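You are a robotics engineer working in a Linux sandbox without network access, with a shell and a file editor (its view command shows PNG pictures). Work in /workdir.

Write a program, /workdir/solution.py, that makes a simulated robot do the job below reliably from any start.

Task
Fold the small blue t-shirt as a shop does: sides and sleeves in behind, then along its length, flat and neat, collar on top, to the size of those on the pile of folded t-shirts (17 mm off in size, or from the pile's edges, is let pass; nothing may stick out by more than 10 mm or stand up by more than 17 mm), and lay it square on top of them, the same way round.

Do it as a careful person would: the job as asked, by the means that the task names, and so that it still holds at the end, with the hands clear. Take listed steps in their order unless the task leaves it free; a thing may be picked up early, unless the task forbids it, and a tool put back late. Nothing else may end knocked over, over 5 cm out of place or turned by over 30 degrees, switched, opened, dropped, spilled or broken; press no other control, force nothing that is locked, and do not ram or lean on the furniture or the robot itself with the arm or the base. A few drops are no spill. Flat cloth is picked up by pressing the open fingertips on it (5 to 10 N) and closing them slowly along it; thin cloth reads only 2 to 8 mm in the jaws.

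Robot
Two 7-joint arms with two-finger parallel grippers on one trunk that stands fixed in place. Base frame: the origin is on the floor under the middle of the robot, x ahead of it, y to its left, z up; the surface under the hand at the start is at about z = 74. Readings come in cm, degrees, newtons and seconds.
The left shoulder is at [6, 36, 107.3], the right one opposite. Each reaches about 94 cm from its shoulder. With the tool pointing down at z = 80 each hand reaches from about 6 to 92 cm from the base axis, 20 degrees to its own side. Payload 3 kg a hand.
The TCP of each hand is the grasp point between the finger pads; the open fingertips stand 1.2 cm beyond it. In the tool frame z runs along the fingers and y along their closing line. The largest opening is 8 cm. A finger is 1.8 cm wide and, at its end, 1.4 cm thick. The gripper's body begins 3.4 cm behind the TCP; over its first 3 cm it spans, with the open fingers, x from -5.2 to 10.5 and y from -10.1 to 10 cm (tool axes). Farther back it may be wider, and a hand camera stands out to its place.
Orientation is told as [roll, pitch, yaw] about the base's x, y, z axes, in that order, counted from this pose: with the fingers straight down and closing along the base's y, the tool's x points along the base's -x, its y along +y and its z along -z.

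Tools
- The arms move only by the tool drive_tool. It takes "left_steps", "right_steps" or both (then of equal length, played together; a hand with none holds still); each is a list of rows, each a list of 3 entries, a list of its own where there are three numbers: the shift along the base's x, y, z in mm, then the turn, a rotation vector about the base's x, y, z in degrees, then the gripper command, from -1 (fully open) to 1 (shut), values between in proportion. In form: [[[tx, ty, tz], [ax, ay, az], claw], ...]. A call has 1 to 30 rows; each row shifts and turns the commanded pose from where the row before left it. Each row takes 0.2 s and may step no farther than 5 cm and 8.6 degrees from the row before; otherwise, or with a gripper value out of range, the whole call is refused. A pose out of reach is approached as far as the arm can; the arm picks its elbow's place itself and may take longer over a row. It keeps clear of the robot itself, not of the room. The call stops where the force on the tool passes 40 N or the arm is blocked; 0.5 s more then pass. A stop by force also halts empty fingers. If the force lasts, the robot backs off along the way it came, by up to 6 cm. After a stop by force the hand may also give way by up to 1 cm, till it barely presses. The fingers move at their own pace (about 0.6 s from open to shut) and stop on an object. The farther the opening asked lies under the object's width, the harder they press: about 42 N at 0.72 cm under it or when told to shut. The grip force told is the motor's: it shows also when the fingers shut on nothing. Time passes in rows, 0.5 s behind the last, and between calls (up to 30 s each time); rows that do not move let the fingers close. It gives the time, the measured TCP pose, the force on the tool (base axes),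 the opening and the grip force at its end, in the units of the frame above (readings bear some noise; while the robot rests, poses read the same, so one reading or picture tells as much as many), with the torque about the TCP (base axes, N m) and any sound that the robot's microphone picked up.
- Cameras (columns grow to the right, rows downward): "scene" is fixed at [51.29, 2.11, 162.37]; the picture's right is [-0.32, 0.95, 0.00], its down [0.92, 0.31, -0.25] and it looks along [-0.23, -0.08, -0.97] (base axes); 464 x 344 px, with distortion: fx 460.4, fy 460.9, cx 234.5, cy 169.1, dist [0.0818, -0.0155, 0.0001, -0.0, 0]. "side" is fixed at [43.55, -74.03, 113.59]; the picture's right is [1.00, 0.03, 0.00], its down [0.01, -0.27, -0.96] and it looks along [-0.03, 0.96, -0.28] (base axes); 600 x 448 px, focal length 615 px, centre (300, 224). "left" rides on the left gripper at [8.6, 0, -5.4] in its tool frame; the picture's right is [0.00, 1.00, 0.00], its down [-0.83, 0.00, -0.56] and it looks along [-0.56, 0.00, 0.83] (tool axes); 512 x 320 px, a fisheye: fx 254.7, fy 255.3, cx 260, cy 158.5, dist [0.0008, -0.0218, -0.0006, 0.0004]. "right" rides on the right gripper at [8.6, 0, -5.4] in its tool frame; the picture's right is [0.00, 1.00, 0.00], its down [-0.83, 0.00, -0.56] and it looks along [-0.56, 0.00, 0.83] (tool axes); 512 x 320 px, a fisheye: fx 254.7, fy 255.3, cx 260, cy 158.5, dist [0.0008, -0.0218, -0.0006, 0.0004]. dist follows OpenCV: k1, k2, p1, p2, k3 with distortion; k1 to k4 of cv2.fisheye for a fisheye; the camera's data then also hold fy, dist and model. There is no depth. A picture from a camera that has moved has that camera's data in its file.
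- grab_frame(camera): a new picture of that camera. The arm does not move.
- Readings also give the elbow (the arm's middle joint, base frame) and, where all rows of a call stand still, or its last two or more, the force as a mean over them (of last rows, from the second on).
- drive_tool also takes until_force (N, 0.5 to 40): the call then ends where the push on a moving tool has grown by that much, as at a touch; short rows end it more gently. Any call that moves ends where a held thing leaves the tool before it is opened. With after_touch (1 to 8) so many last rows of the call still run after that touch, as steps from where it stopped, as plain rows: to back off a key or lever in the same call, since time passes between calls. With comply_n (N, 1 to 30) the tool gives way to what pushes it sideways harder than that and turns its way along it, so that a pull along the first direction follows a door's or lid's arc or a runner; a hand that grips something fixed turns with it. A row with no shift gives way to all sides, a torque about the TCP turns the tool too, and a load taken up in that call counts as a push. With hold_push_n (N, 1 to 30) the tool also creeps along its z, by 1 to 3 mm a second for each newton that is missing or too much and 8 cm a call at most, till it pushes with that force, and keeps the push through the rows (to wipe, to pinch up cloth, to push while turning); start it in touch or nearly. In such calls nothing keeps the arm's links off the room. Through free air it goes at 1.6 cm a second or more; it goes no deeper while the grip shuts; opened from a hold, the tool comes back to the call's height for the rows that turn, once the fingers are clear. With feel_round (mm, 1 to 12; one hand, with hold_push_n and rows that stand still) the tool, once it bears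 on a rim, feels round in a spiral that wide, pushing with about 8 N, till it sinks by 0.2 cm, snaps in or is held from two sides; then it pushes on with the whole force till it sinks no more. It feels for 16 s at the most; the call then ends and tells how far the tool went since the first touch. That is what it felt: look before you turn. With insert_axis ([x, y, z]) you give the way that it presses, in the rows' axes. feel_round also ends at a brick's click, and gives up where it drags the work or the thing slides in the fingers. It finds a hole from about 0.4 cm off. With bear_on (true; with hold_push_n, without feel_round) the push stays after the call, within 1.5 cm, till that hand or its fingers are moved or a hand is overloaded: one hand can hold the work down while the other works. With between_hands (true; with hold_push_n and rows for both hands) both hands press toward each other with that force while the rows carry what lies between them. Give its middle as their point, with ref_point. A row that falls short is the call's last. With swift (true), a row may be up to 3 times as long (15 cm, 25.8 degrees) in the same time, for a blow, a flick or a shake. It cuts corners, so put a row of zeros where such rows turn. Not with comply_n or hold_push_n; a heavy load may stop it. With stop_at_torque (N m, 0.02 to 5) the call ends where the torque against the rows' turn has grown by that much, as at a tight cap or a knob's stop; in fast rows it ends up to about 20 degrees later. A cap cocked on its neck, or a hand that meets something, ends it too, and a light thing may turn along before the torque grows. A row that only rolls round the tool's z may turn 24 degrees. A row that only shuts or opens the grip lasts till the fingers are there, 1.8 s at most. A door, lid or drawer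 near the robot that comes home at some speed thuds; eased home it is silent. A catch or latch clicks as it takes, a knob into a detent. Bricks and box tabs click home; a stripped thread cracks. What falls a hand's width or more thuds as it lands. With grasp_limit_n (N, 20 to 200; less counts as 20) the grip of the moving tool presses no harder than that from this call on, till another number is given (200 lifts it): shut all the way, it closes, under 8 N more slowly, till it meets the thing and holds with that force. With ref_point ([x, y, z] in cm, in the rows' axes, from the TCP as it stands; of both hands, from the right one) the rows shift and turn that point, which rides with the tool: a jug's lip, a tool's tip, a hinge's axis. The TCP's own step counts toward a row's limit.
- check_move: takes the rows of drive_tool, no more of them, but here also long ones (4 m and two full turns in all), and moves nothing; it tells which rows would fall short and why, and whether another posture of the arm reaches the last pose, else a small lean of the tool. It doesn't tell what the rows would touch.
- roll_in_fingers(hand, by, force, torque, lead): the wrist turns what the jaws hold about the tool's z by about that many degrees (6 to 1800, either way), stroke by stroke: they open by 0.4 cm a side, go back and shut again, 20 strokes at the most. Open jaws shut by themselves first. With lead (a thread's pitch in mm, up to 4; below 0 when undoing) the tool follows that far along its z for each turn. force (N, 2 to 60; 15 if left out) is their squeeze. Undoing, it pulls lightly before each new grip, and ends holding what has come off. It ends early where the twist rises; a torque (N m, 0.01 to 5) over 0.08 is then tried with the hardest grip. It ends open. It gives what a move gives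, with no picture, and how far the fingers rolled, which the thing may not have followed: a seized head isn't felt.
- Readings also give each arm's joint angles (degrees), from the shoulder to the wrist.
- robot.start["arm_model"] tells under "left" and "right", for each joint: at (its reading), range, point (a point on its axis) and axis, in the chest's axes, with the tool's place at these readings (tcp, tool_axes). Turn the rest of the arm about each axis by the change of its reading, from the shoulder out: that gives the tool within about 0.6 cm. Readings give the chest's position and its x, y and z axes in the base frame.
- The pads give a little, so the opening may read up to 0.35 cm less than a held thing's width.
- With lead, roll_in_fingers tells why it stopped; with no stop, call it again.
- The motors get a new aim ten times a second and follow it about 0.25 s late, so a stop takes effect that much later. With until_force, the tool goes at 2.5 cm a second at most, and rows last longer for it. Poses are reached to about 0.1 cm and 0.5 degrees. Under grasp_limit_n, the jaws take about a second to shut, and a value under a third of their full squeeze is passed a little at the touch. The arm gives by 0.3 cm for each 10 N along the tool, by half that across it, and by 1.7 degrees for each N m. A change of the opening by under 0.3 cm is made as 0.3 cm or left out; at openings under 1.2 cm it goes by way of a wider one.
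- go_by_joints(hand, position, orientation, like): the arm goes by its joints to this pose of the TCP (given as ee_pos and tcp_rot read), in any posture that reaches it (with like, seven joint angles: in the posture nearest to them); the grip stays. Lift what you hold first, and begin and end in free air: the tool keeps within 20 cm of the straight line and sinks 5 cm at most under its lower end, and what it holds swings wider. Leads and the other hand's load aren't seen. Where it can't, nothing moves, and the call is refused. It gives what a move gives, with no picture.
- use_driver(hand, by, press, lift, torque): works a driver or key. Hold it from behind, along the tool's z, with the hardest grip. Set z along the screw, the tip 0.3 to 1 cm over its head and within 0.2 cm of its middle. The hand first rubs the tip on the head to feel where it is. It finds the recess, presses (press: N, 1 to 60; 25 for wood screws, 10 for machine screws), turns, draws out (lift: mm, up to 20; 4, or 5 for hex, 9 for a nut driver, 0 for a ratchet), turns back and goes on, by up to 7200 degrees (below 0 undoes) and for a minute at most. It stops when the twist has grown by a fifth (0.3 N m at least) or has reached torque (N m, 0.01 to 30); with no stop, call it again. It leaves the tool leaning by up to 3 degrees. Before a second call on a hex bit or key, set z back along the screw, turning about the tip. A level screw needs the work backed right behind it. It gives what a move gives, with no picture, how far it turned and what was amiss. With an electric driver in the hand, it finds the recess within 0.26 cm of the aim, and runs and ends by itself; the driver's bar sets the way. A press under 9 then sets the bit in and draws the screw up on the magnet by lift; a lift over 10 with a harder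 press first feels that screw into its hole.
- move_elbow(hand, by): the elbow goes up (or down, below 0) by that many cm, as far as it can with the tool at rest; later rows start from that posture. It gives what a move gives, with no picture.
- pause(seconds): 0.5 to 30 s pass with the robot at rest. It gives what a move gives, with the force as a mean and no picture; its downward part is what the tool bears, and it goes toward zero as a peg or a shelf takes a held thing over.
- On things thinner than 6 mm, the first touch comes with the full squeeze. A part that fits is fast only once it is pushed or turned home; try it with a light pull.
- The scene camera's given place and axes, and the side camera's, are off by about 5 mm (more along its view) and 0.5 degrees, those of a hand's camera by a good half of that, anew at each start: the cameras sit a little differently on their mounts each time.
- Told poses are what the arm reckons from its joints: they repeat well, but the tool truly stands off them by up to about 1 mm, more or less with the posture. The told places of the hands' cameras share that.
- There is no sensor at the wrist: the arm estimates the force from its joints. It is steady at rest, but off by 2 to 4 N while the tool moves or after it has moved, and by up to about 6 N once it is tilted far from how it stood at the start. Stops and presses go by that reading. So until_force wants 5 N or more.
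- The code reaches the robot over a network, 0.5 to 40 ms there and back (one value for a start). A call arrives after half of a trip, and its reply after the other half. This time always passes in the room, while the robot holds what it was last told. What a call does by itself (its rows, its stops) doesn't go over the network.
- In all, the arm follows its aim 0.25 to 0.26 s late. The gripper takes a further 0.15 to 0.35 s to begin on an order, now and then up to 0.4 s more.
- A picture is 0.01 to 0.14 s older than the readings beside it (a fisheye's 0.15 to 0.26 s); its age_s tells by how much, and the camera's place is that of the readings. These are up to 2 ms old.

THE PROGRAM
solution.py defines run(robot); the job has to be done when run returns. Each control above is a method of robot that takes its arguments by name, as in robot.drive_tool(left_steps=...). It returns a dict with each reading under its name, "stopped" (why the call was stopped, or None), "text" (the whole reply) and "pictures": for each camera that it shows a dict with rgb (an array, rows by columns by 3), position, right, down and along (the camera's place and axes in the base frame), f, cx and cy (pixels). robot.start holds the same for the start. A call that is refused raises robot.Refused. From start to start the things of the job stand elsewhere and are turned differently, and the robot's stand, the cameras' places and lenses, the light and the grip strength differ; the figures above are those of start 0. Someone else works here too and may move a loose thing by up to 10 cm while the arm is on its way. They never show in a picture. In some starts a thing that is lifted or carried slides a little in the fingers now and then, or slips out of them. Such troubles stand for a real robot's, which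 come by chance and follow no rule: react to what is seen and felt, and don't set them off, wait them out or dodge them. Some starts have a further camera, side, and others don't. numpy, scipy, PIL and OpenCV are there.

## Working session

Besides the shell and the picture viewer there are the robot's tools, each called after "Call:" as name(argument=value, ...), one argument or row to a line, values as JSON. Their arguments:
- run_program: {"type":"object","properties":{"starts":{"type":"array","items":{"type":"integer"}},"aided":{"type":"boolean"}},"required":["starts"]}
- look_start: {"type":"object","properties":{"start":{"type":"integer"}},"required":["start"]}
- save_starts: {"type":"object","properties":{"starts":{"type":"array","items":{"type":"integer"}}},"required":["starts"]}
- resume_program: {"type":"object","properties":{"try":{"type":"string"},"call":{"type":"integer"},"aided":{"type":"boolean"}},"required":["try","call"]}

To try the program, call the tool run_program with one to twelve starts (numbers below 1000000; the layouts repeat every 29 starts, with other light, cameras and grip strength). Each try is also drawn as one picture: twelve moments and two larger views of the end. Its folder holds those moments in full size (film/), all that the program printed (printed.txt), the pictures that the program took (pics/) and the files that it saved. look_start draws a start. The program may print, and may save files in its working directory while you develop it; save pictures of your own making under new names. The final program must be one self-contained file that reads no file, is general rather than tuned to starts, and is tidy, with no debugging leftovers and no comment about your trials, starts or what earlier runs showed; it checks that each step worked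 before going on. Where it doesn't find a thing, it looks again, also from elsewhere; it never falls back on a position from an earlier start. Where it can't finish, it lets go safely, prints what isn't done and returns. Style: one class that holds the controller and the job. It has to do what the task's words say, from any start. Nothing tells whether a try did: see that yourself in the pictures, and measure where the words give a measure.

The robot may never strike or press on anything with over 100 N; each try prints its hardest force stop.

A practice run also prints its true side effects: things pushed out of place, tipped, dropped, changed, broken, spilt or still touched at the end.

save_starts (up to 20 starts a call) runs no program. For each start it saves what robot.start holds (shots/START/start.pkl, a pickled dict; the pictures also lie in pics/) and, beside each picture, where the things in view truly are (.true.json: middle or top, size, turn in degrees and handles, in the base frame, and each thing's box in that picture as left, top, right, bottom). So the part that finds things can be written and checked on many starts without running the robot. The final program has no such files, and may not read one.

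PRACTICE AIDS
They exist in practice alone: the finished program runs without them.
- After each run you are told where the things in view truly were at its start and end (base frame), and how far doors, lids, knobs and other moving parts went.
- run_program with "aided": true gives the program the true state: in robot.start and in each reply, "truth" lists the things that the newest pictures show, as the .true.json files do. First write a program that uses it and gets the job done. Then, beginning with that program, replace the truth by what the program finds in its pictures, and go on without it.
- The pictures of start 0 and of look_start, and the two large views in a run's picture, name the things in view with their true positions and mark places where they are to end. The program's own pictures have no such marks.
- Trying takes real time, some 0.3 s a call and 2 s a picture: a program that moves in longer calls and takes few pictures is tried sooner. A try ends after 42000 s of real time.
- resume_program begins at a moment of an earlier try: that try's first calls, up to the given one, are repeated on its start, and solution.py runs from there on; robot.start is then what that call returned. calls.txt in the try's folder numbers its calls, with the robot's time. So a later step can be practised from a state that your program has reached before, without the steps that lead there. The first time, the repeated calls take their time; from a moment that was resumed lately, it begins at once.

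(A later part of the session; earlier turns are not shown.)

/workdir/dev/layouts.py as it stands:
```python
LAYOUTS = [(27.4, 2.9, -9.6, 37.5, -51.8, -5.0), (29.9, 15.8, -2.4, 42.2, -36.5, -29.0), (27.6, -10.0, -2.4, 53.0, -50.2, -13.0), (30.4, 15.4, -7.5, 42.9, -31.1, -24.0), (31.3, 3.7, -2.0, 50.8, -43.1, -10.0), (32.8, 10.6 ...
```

Call:
run_program(
  starts=[609,612,613,615,620,621,625,627,630,633,634,636],
)

```text
start 609: the program ran to its end; ended at 171 s after 98 calls; force stops 1, the hardest at 40 N; side effects: none; picture: runs/048_start609/film.png
truly, at the start (base frame, cm): small blue t-shirt middle [50.2, -0.9, 74.2], its own corners (two of the hem, then the upper outer ends) [[24.6, -13.5, 74.2], [30.2, 19.4, 74.2], [65.7, 22.0, 74.3], [57.2, -27.7, 74.3]], the middle of its top edge [70.2, -4.3, 74.2], 100% lying open; folded red t-shirt middle [37.5, -51.8, 77.1], turned -95.0 degrees; folded yellow t-shirt middle [37.4, -52.0, 75.0], turned -98.0 degrees
truly, at the end (base frame, cm): small blue t-shirt middle [36.9, -51.1, 79.3], its own corners (two of the hem, then the upper outer ends) [[45.7, -50.4, 79.5], [45.1, -52.8, 79.1], [41.0, -45.7, 79.1], [39.7, -56.9, 79.5]], the middle of its top edge [47.7, -52.0, 78.3], 26% lying open; folded red t-shirt middle [37.5, -51.8, 77.1], turned -95.0 degrees; folded yellow t-shirt middle [37.4, -52.0, 75.0], turned -98.0 degrees
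The shirt lies on the pile, folded to 21.8 by 18.0 cm; the pile measures 22.5 by 18.7 cm.

start 612: the program ran to its end; ended at 172 s after 97 calls; force stops 0; side effects: none; picture: runs/048_start612/film.png
truly, at the start (base frame, cm): small blue t-shirt middle [53.3, 12.4, 74.2], its own corners (two of the hem, then the upper outer ends) [[28.2, -1.1, 74.2], [32.5, 31.9, 74.2], [68.0, 35.9, 74.3], [61.2, -14.1, 74.2]], the middle of its top edge [73.4, 9.7, 74.2], 100% lying open; folded red t-shirt middle [42.9, -31.1, 77.1], turned -114.0 degrees; folded yellow t-shirt middle [42.7, -30.2, 75.0], turned -117.0 degrees
truly, at the end (base frame, cm): small blue t-shirt middle [41.9, -30.2, 79.3], its own corners (two of the hem, then the upper outer ends) [[49.3, -31.9, 79.0], [47.6, -35.1, 79.0], [48.4, -27.6, 79.2], [43.6, -36.1, 79.4]], the middle of its top edge [53.6, -33.9, 78.3], 29% lying open; folded red t-shirt middle [42.9, -31.1, 77.1], turned -114.0 degrees; folded yellow t-shirt middle [42.7, -30.2, 75.0], turned -117.0 degrees
The shirt lies on the pile, folded to 23.3 by 18.4 cm; the pile measures 22.8 by 18.9 cm.

start 613: the program ran to its end; ended at 161 s after 96 calls; force stops 0; side effects: none; picture: runs/048_start613/film.png
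truly, at the start (base frame, cm): small blue t-shirt middle [54.4, 3.0, 74.2], its own corners (two of the hem, then the upper outer ends) [[30.7, -12.9, 74.2], [31.9, 20.4, 74.2], [66.8, 27.8, 74.3], [65.0, -22.7, 74.3]], the middle of its top edge [74.7, 2.2, 74.2], 100% lying open; folded red t-shirt middle [50.8, -43.1, 77.1], turned -100.0 degrees; folded yellow t-shirt middle [50.6, -43.2, 75.0], turned -103.0 degrees
truly, at the end (base frame, cm): small blue t-shirt middle [50.1, -42.5, 79.4], its own corners (two of the hem, then the upper outer ends) [[58.1, -42.0, 79.4], [57.5, -45.3, 79.1], [55.3, -38.9, 79.5], [53.0, -48.5, 79.7]], the middle of its top edge [61.2, -45.0, 78.3], 28% lying open; folded red t-shirt middle [50.8, -43.1, 77.1], turned -100.0 degrees; folded yellow t-shirt middle [50.6, -43.2, 75.0], turned -103.0 degrees
The shirt lies on the pile, folded to 22.8 by 19.0 cm; the pile measures 23.0 by 19.1 cm.

start 615: the program ran to its end; ended at 177 s after 101 calls; force stops 0; side effects: none; picture: runs/048_start615/film.png
truly, at the start (base frame, cm): small blue t-shirt middle [52.9, 6.8, 74.2], its own corners (two of the hem, then the upper outer ends) [[26.4, -3.6, 74.2], [34.5, 28.7, 74.2], [70.2, 28.5, 74.3], [57.8, -20.4, 74.3]], the middle of its top edge [72.6, 1.9, 74.2], 100% lying open; folded red t-shirt middle [53.9, -33.3, 77.1], turned -62.0 degrees; folded yellow t-shirt middle [53.6, -33.5, 75.0], turned -65.0 degrees; box of laundry bluing middle [88.5, -46.0, 80.0], turned -85.0 degrees
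truly, at the end (base frame, cm): small blue t-shirt middle [53.2, -33.4, 79.3], its own corners (two of the hem, then the upper outer ends) [[59.9, -28.2, 79.4], [60.9, -30.4, 79.3], [54.9, -27.4, 79.2], [58.6, -36.9, 79.8]], the middle of its top edge [62.6, -27.5, 78.3], 28% lying open; folded red t-shirt middle [53.9, -33.3, 77.1], turned -62.0 degrees; folded yellow t-shirt middle [53.6, -33.5, 75.0], turned -65.0 degrees
The shirt lies on the pile, folded to 22.0 by 18.4 cm; the pile measures 22.8 by 18.8 cm.

start 620: the program ran to its end; ended at 165 s after 98 calls; force stops 0; side effects: none; picture: runs/048_start620/film.png
truly, at the start (base frame, cm): small blue t-shirt middle [52.1, 11.2, 74.2], its own corners (two of the hem, then the upper outer ends) [[25.2, 1.6, 74.2], [34.4, 33.6, 74.2], [70.1, 32.3, 74.3], [56.2, -16.2, 74.3]], the middle of its top edge [71.6, 5.6, 74.2], 100% lying open; folded red t-shirt middle [49.8, -40.1, 77.1], turned -111.0 degrees; folded yellow t-shirt middle [49.6, -39.4, 75.0], turned -114.0 degrees
truly, at the end (base frame, cm): small blue t-shirt middle [48.9, -39.3, 79.3], its own corners (two of the hem, then the upper outer ends) [[56.7, -40.1, 79.0], [54.9, -44.1, 79.0], [55.0, -36.4, 79.2], [50.7, -45.6, 79.6]], the middle of its top edge [60.2, -43.2, 78.3], 29% lying open; folded red t-shirt middle [49.8, -40.1, 77.1], turned -111.0 degrees; folded yellow t-shirt middle [49.6, -39.4, 75.0], turned -114.0 degrees
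The shirt lies on the pile, folded to 23.4 by 18.7 cm; the pile measures 23.1 by 19.1 cm.

start 621: the program ran to its end; ended at 172 s after 97 calls; force stops 0; side effects: none; picture: runs/048_start621/film.png
truly, at the start (base frame, cm): small blue t-shirt middle [48.5, 12.7, 74.2], its own corners (two of the hem, then the upper outer ends) [[29.3, -8.4, 74.2], [22.4, 24.1, 74.2], [54.5, 39.8, 74.3], [65.0, -9.6, 74.3]], the middle of its top edge [68.3, 17.0, 74.2], 100% lying open; folded red t-shirt middle [50.0, -36.8, 77.1], turned -79.0 degrees; folded yellow t-shirt middle [50.0, -35.9, 75.0], turned -82.0 degrees
truly, at the end (base frame, cm): small blue t-shirt middle [49.8, -36.5, 79.3], its own corners (two of the hem, then the upper outer ends) [[57.5, -32.9, 79.1], [58.0, -37.0, 79.1], [53.6, -30.8, 79.2], [54.5, -41.1, 79.6]], the middle of its top edge [61.0, -34.3, 78.1], 28% lying open; folded red t-shirt middle [50.0, -36.8, 77.1], turned -79.0 degrees; folded yellow t-shirt middle [50.0, -35.9, 75.0], turned -82.0 degrees
The shirt lies on the pile, folded to 22.5 by 18.7 cm; the pile measures 23.0 by 19.1 cm.

start 625: the program ran to its end; ended at 168 s after 101 calls; force stops 0; side effects: none; picture: runs/048_start625/film.png
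truly, at the start (base frame, cm): small blue t-shirt middle [49.3, -6.3, 74.2], its own corners (two of the hem, then the upper outer ends) [[24.0, -19.5, 74.2], [28.7, 13.4, 74.2], [64.2, 17.1, 74.3], [57.1, -32.9, 74.3]], the middle of its top edge [69.4, -9.2, 74.2], 100% lying open; folded red t-shirt middle [48.4, -56.6, 77.1], turned -91.0 degrees; folded yellow t-shirt middle [48.2, -56.4, 75.0], turned -93.0 degrees; box of laundry bluing middle [88.5, -61.0, 80.0], turned -85.0 degrees
truly, at the end (base frame, cm): small blue t-shirt middle [47.4, -56.3, 79.3], its own corners (two of the hem, then the upper outer ends) [[55.6, -55.6, 79.2], [55.3, -57.7, 79.2], [52.7, -51.6, 79.2], [51.4, -61.4, 80.0]], the middle of its top edge [58.8, -56.6, 78.3], 27% lying open; folded red t-shirt middle [48.4, -56.6, 77.1], turned -91.0 degrees; folded yellow t-shirt middle [48.2, -56.4, 75.0], turned -93.0 degrees
The shirt lies on the pile, folded to 21.8 by 18.1 cm; the pile measures 22.6 by 18.7 cm.

start 627: the program ran to its end; ended at 155 s after 95 calls; force stops 0; side effects: none; picture: runs/048_start627/film.png
truly, at the start (base frame, cm): small blue t-shirt middle [57.1, 8.5, 74.2], its own corners (two of the hem, then the upper outer ends) [[34.1, -8.3, 74.2], [33.8, 25.0, 74.2], [68.4, 33.8, 74.3], [68.8, -16.6, 74.3]], the middle of its top edge [77.4, 8.6, 74.2], 100% lying open; folded red t-shirt middle [59.5, -39.7, 77.1], turned -104.0 degrees; folded yellow t-shirt middle [59.3, -39.5, 75.0], turned -107.0 degrees
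truly, at the end (base frame, cm): small blue t-shirt middle [58.6, -38.9, 79.2], its own corners (two of the hem, then the upper outer ends) [[66.6, -38.2, 79.0], [65.4, -42.5, 79.0], [64.5, -35.4, 79.2], [61.1, -45.0, 79.5]], the middle of its top edge [70.4, -40.9, 78.3], 29% lying open; folded red t-shirt middle [59.5, -39.7, 77.1], turned -104.0 degrees; folded yellow t-shirt middle [59.3, -39.5, 75.0], turned -107.0 degrees
The shirt lies on the pile, folded to 23.1 by 18.5 cm; the pile measures 22.9 by 19.0 cm.

start 630: the program ran to its end; ended at 163 s after 95 calls; force stops 0; side effects: none; picture: runs/048_start630/film.png
truly, at the start (base frame, cm): small blue t-shirt middle [55.3, 4.4, 74.2], its own corners (two of the hem, then the upper outer ends) [[29.0, -6.5, 74.2], [36.5, 25.9, 74.2], [72.2, 26.4, 74.3], [60.8, -22.7, 74.3]], the middle of its top edge [75.0, -0.2, 74.2], 100% lying open; folded red t-shirt middle [55.3, -45.4, 77.1], turned -78.0 degrees; folded yellow t-shirt middle [55.2, -44.5, 75.0], turned -80.0 degrees
truly, at the end (base frame, cm): small blue t-shirt middle [55.1, -45.4, 79.4], its own corners (two of the hem, then the upper outer ends) [[63.3, -42.9, 79.6], [62.6, -46.4, 79.6], [58.3, -40.1, 79.2], [59.6, -49.9, 80.5]], the middle of its top edge [66.2, -42.8, 78.3], 28% lying open; folded red t-shirt middle [55.3, -45.4, 77.1], turned -78.0 degrees; folded yellow t-shirt middle [55.2, -44.5, 75.0], turned -80.0 degrees
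The shirt lies on the pile, folded to 21.9 by 18.6 cm; the pile measures 22.8 by 18.9 cm.

start 633: the program ran to its end; ended at 166 s after 96 calls; force stops 0; side effects: none; picture: runs/048_start633/film.png
truly, at the start (base frame, cm): small blue t-shirt middle [43.3, 6.7, 74.2], its own corners (two of the hem, then the upper outer ends) [[20.2, -10.0, 74.2], [20.1, 23.3, 74.2], [54.7, 32.0, 74.3], [54.9, -18.5, 74.3]], the middle of its top edge [63.6, 6.7, 74.2], 100% lying open; folded red t-shirt middle [51.4, -38.6, 77.1], turned -56.0 degrees; folded yellow t-shirt middle [51.0, -38.7, 75.0], turned -59.0 degrees
truly, at the end (base frame, cm): small blue t-shirt middle [51.2, -39.4, 79.3], its own corners (two of the hem, then the upper outer ends) [[57.0, -33.0, 79.0], [59.0, -36.7, 79.0], [52.7, -32.8, 79.1], [57.1, -40.7, 79.6]], the middle of its top edge [61.3, -33.9, 78.3], 29% lying open; folded red t-shirt middle [51.4, -38.6, 77.1], turned -56.0 degrees; folded yellow t-shirt middle [51.0, -38.7, 75.0], turned -59.0 degrees
The shirt lies on the pile, folded to 22.5 by 19.0 cm; the pile measures 23.0 by 19.1 cm.

start 634: the program ran to its end; ended at 165 s after 96 calls; force stops 0; side effects: none; picture: runs/048_start634/film.png
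truly, at the start (base frame, cm): small blue t-shirt middle [53.3, -0.5, 74.2], its own corners (two of the hem, then the upper outer ends) [[25.7, -7.6, 74.2], [37.7, 23.4, 74.2], [73.1, 19.0, 74.3], [54.9, -28.1, 74.3]], the middle of its top edge [72.2, -7.7, 74.2], 100% lying open; folded red t-shirt middle [51.5, -50.7, 77.1], turned -84.0 degrees; folded yellow t-shirt middle [51.5, -50.0, 75.0], turned -87.0 degrees
truly, at the end (base frame, cm): small blue t-shirt middle [50.2, -50.7, 79.2], its own corners (two of the hem, then the upper outer ends) [[57.4, -47.6, 79.0], [58.3, -50.7, 79.1], [54.3, -45.4, 79.2], [55.5, -54.6, 79.5]], the middle of its top edge [62.1, -50.4, 78.3], 30% lying open; folded red t-shirt middle [51.5, -50.7, 77.1], turned -84.0 degrees; folded yellow t-shirt middle [51.5, -50.0, 75.0], turned -87.0 degrees
The shirt lies on the pile, folded to 23.4 by 19.0 cm; the pile measures 23.0 by 19.0 cm.

start 636: the program ran to its end; ended at 173 s after 102 calls; force stops 0; side effects: none; picture: runs/048_start636/film.png
truly, at the start (base frame, cm): small blue t-shirt middle [59.1, 15.5, 74.2], its own corners (two of the hem, then the upper outer ends) [[36.9, -2.3, 74.2], [35.1, 30.9, 74.2], [69.2, 41.4, 74.3], [71.9, -9.0, 74.3]], the middle of its top edge [79.4, 16.6, 74.2], 100% lying open; folded red t-shirt middle [61.4, -34.6, 77.1], turned -88.0 degrees; folded yellow t-shirt middle [61.3, -34.2, 75.0], turned -90.0 degrees
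truly, at the end (base frame, cm): small blue t-shirt middle [60.5, -34.5, 79.3], its own corners (two of the hem, then the upper outer ends) [[67.7, -33.0, 78.9], [67.6, -36.1, 79.0], [64.7, -29.7, 79.1], [64.8, -39.4, 80.2]], the middle of its top edge [73.1, -33.5, 78.2], 29% lying open; folded red t-shirt middle [61.4, -34.6, 77.1], turned -88.0 degrees; folded yellow t-shirt middle [61.3, -34.2, 75.0], turned -90.0 degrees
The shirt lies on the pile, folded to 23.4 by 18.9 cm; the pile measures 23.0 by 19.1 cm.
```

```bash
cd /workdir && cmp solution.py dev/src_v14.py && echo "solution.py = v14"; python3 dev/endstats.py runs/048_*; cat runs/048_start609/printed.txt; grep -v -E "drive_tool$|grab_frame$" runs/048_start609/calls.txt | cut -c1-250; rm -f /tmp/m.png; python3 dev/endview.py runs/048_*
```

```text
solution.py = v14
start  L   heading  left(fold,collar) right(fold,collar) fold collar | length width
609  0 [-0.4 -0.4 -0.2 -0.9 -0.6 +0.0 -0.8 -1.1 -1.0]
612  3 [+2.8 -0.2 +0.5 -0.4 -0.9 +1.0 -0.5 +0.4 -0.5]
613  4 [+1.1 +0.2 +0.8 -0.5 -0.3 +0.2 -0.1 -0.2 +0.1]
615  6 [+1.0 -0.7 -0.5 +0.2 +0.0 -0.2 -0.4 -0.9 -0.5]
620 11 [+0.7 +0.2 +0.3 -0.2 -0.4 +0.8 -0.2 +0.4 -0.2]
621 12 [-0.3 -0.2 -0.2 -0.1 +0.1 -0.0 -0.0 -0.4 -0.2]
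625 16 [+0.0 -0.3 -0.1 -0.8 -0.4 -0.0 -0.7 -1.1 -0.8]
627 18 [+2.2 -0.1 +0.3 -0.1 -0.7 +0.5 +0.2 +0.1 -0.4]
630 21 [-0.2 -0.7 -0.5 +0.1 +0.2 -0.9 +0.4 -0.9 -0.3]
633 24 [-3.4 -0.4 -0.9 +0.3 +1.4 -0.4 +0.5 -0.4 +0.1]
634 25 [+0.2 -0.6 -0.4 +0.2 +0.4 +0.1 +0.6 +0.3 -0.1]
636 27 [+1.9 -0.0 +0.4 +0.1 -0.4 +0.1 +0.9 +0.5 +0.0]
mean   [+0.5 -0.3 -0.1 -0.2 -0.1 +0.1 -0.0 -0.3 -0.3]
std    [+1.5 +0.3 +0.5 +0.4 +0.6 +0.5 +0.5 +0.6 +0.3]
The shirt lies on the pile, folded to 21.8 by 18.0 cm; the pile measures 22.5 by 18.7 cm.
76 132.5 s move_elbow
```

View /tmp/m.png

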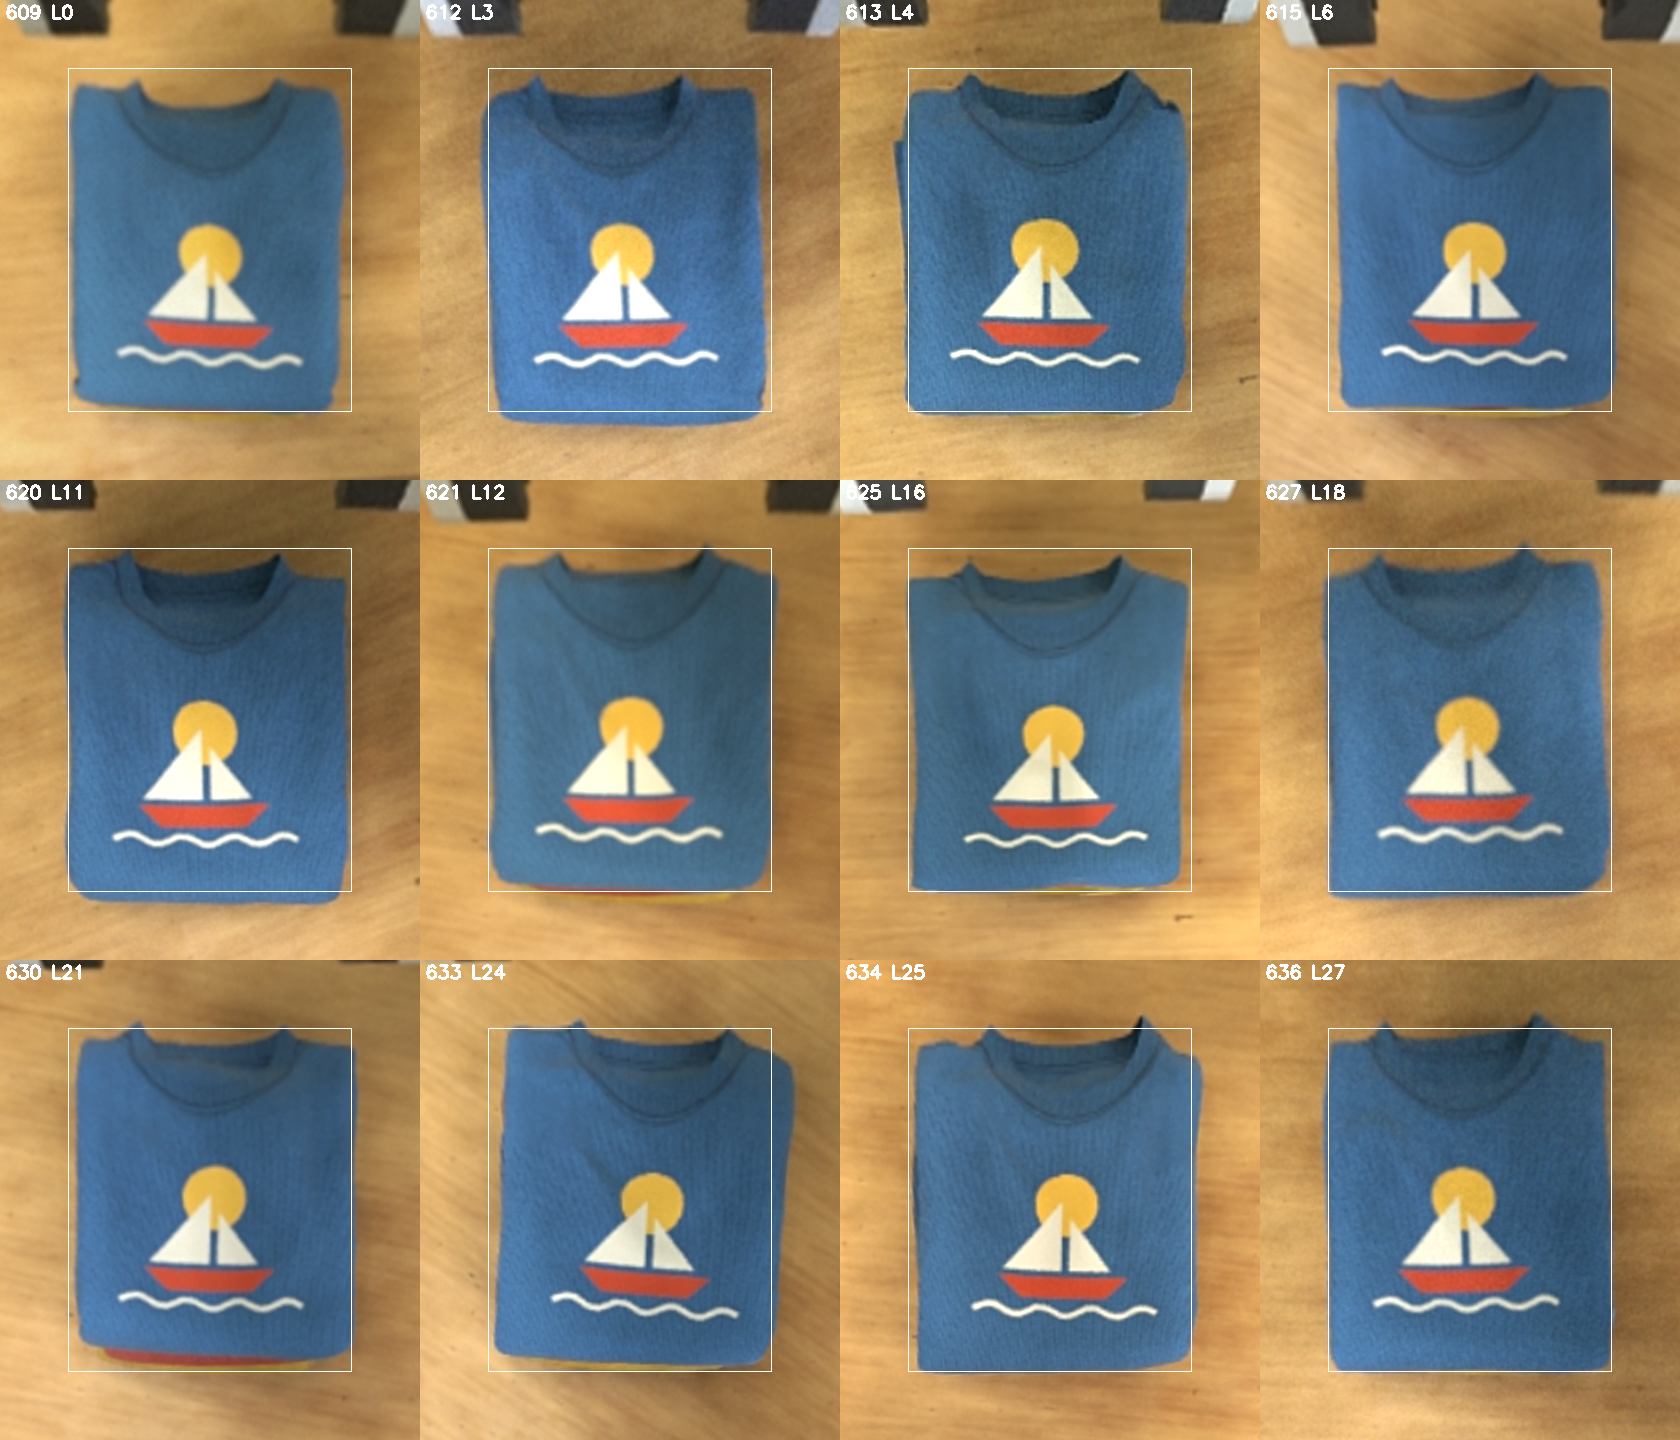

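```bash
cd /workdir && cmp solution.py dev/src_v14.py && echo same && python -m py_compile solution.py && echo compiles && wc -l solution.py && grep -nE "open\(|pickle|truth|imwrite|\.save\(|np\.load|start ?[0-9]{2,}|TODO|debug" solution.py; grep -nE "^class |^def |^import |^from " solution.py; ls -d */ | head -30
```

```text
same
compiles
976 solution.py
11:from contextlib import suppress
13:import cv2
14:import numpy as np
15:from scipy.ndimage import map_coordinates
16:from scipy.optimize import least_squares
17:from scipy.spatial.transform import Rotation
20:class ShirtFolder:
975:def run(robot):
__pycache__/
dev/
pics/
runs/
shots/
start0/
```

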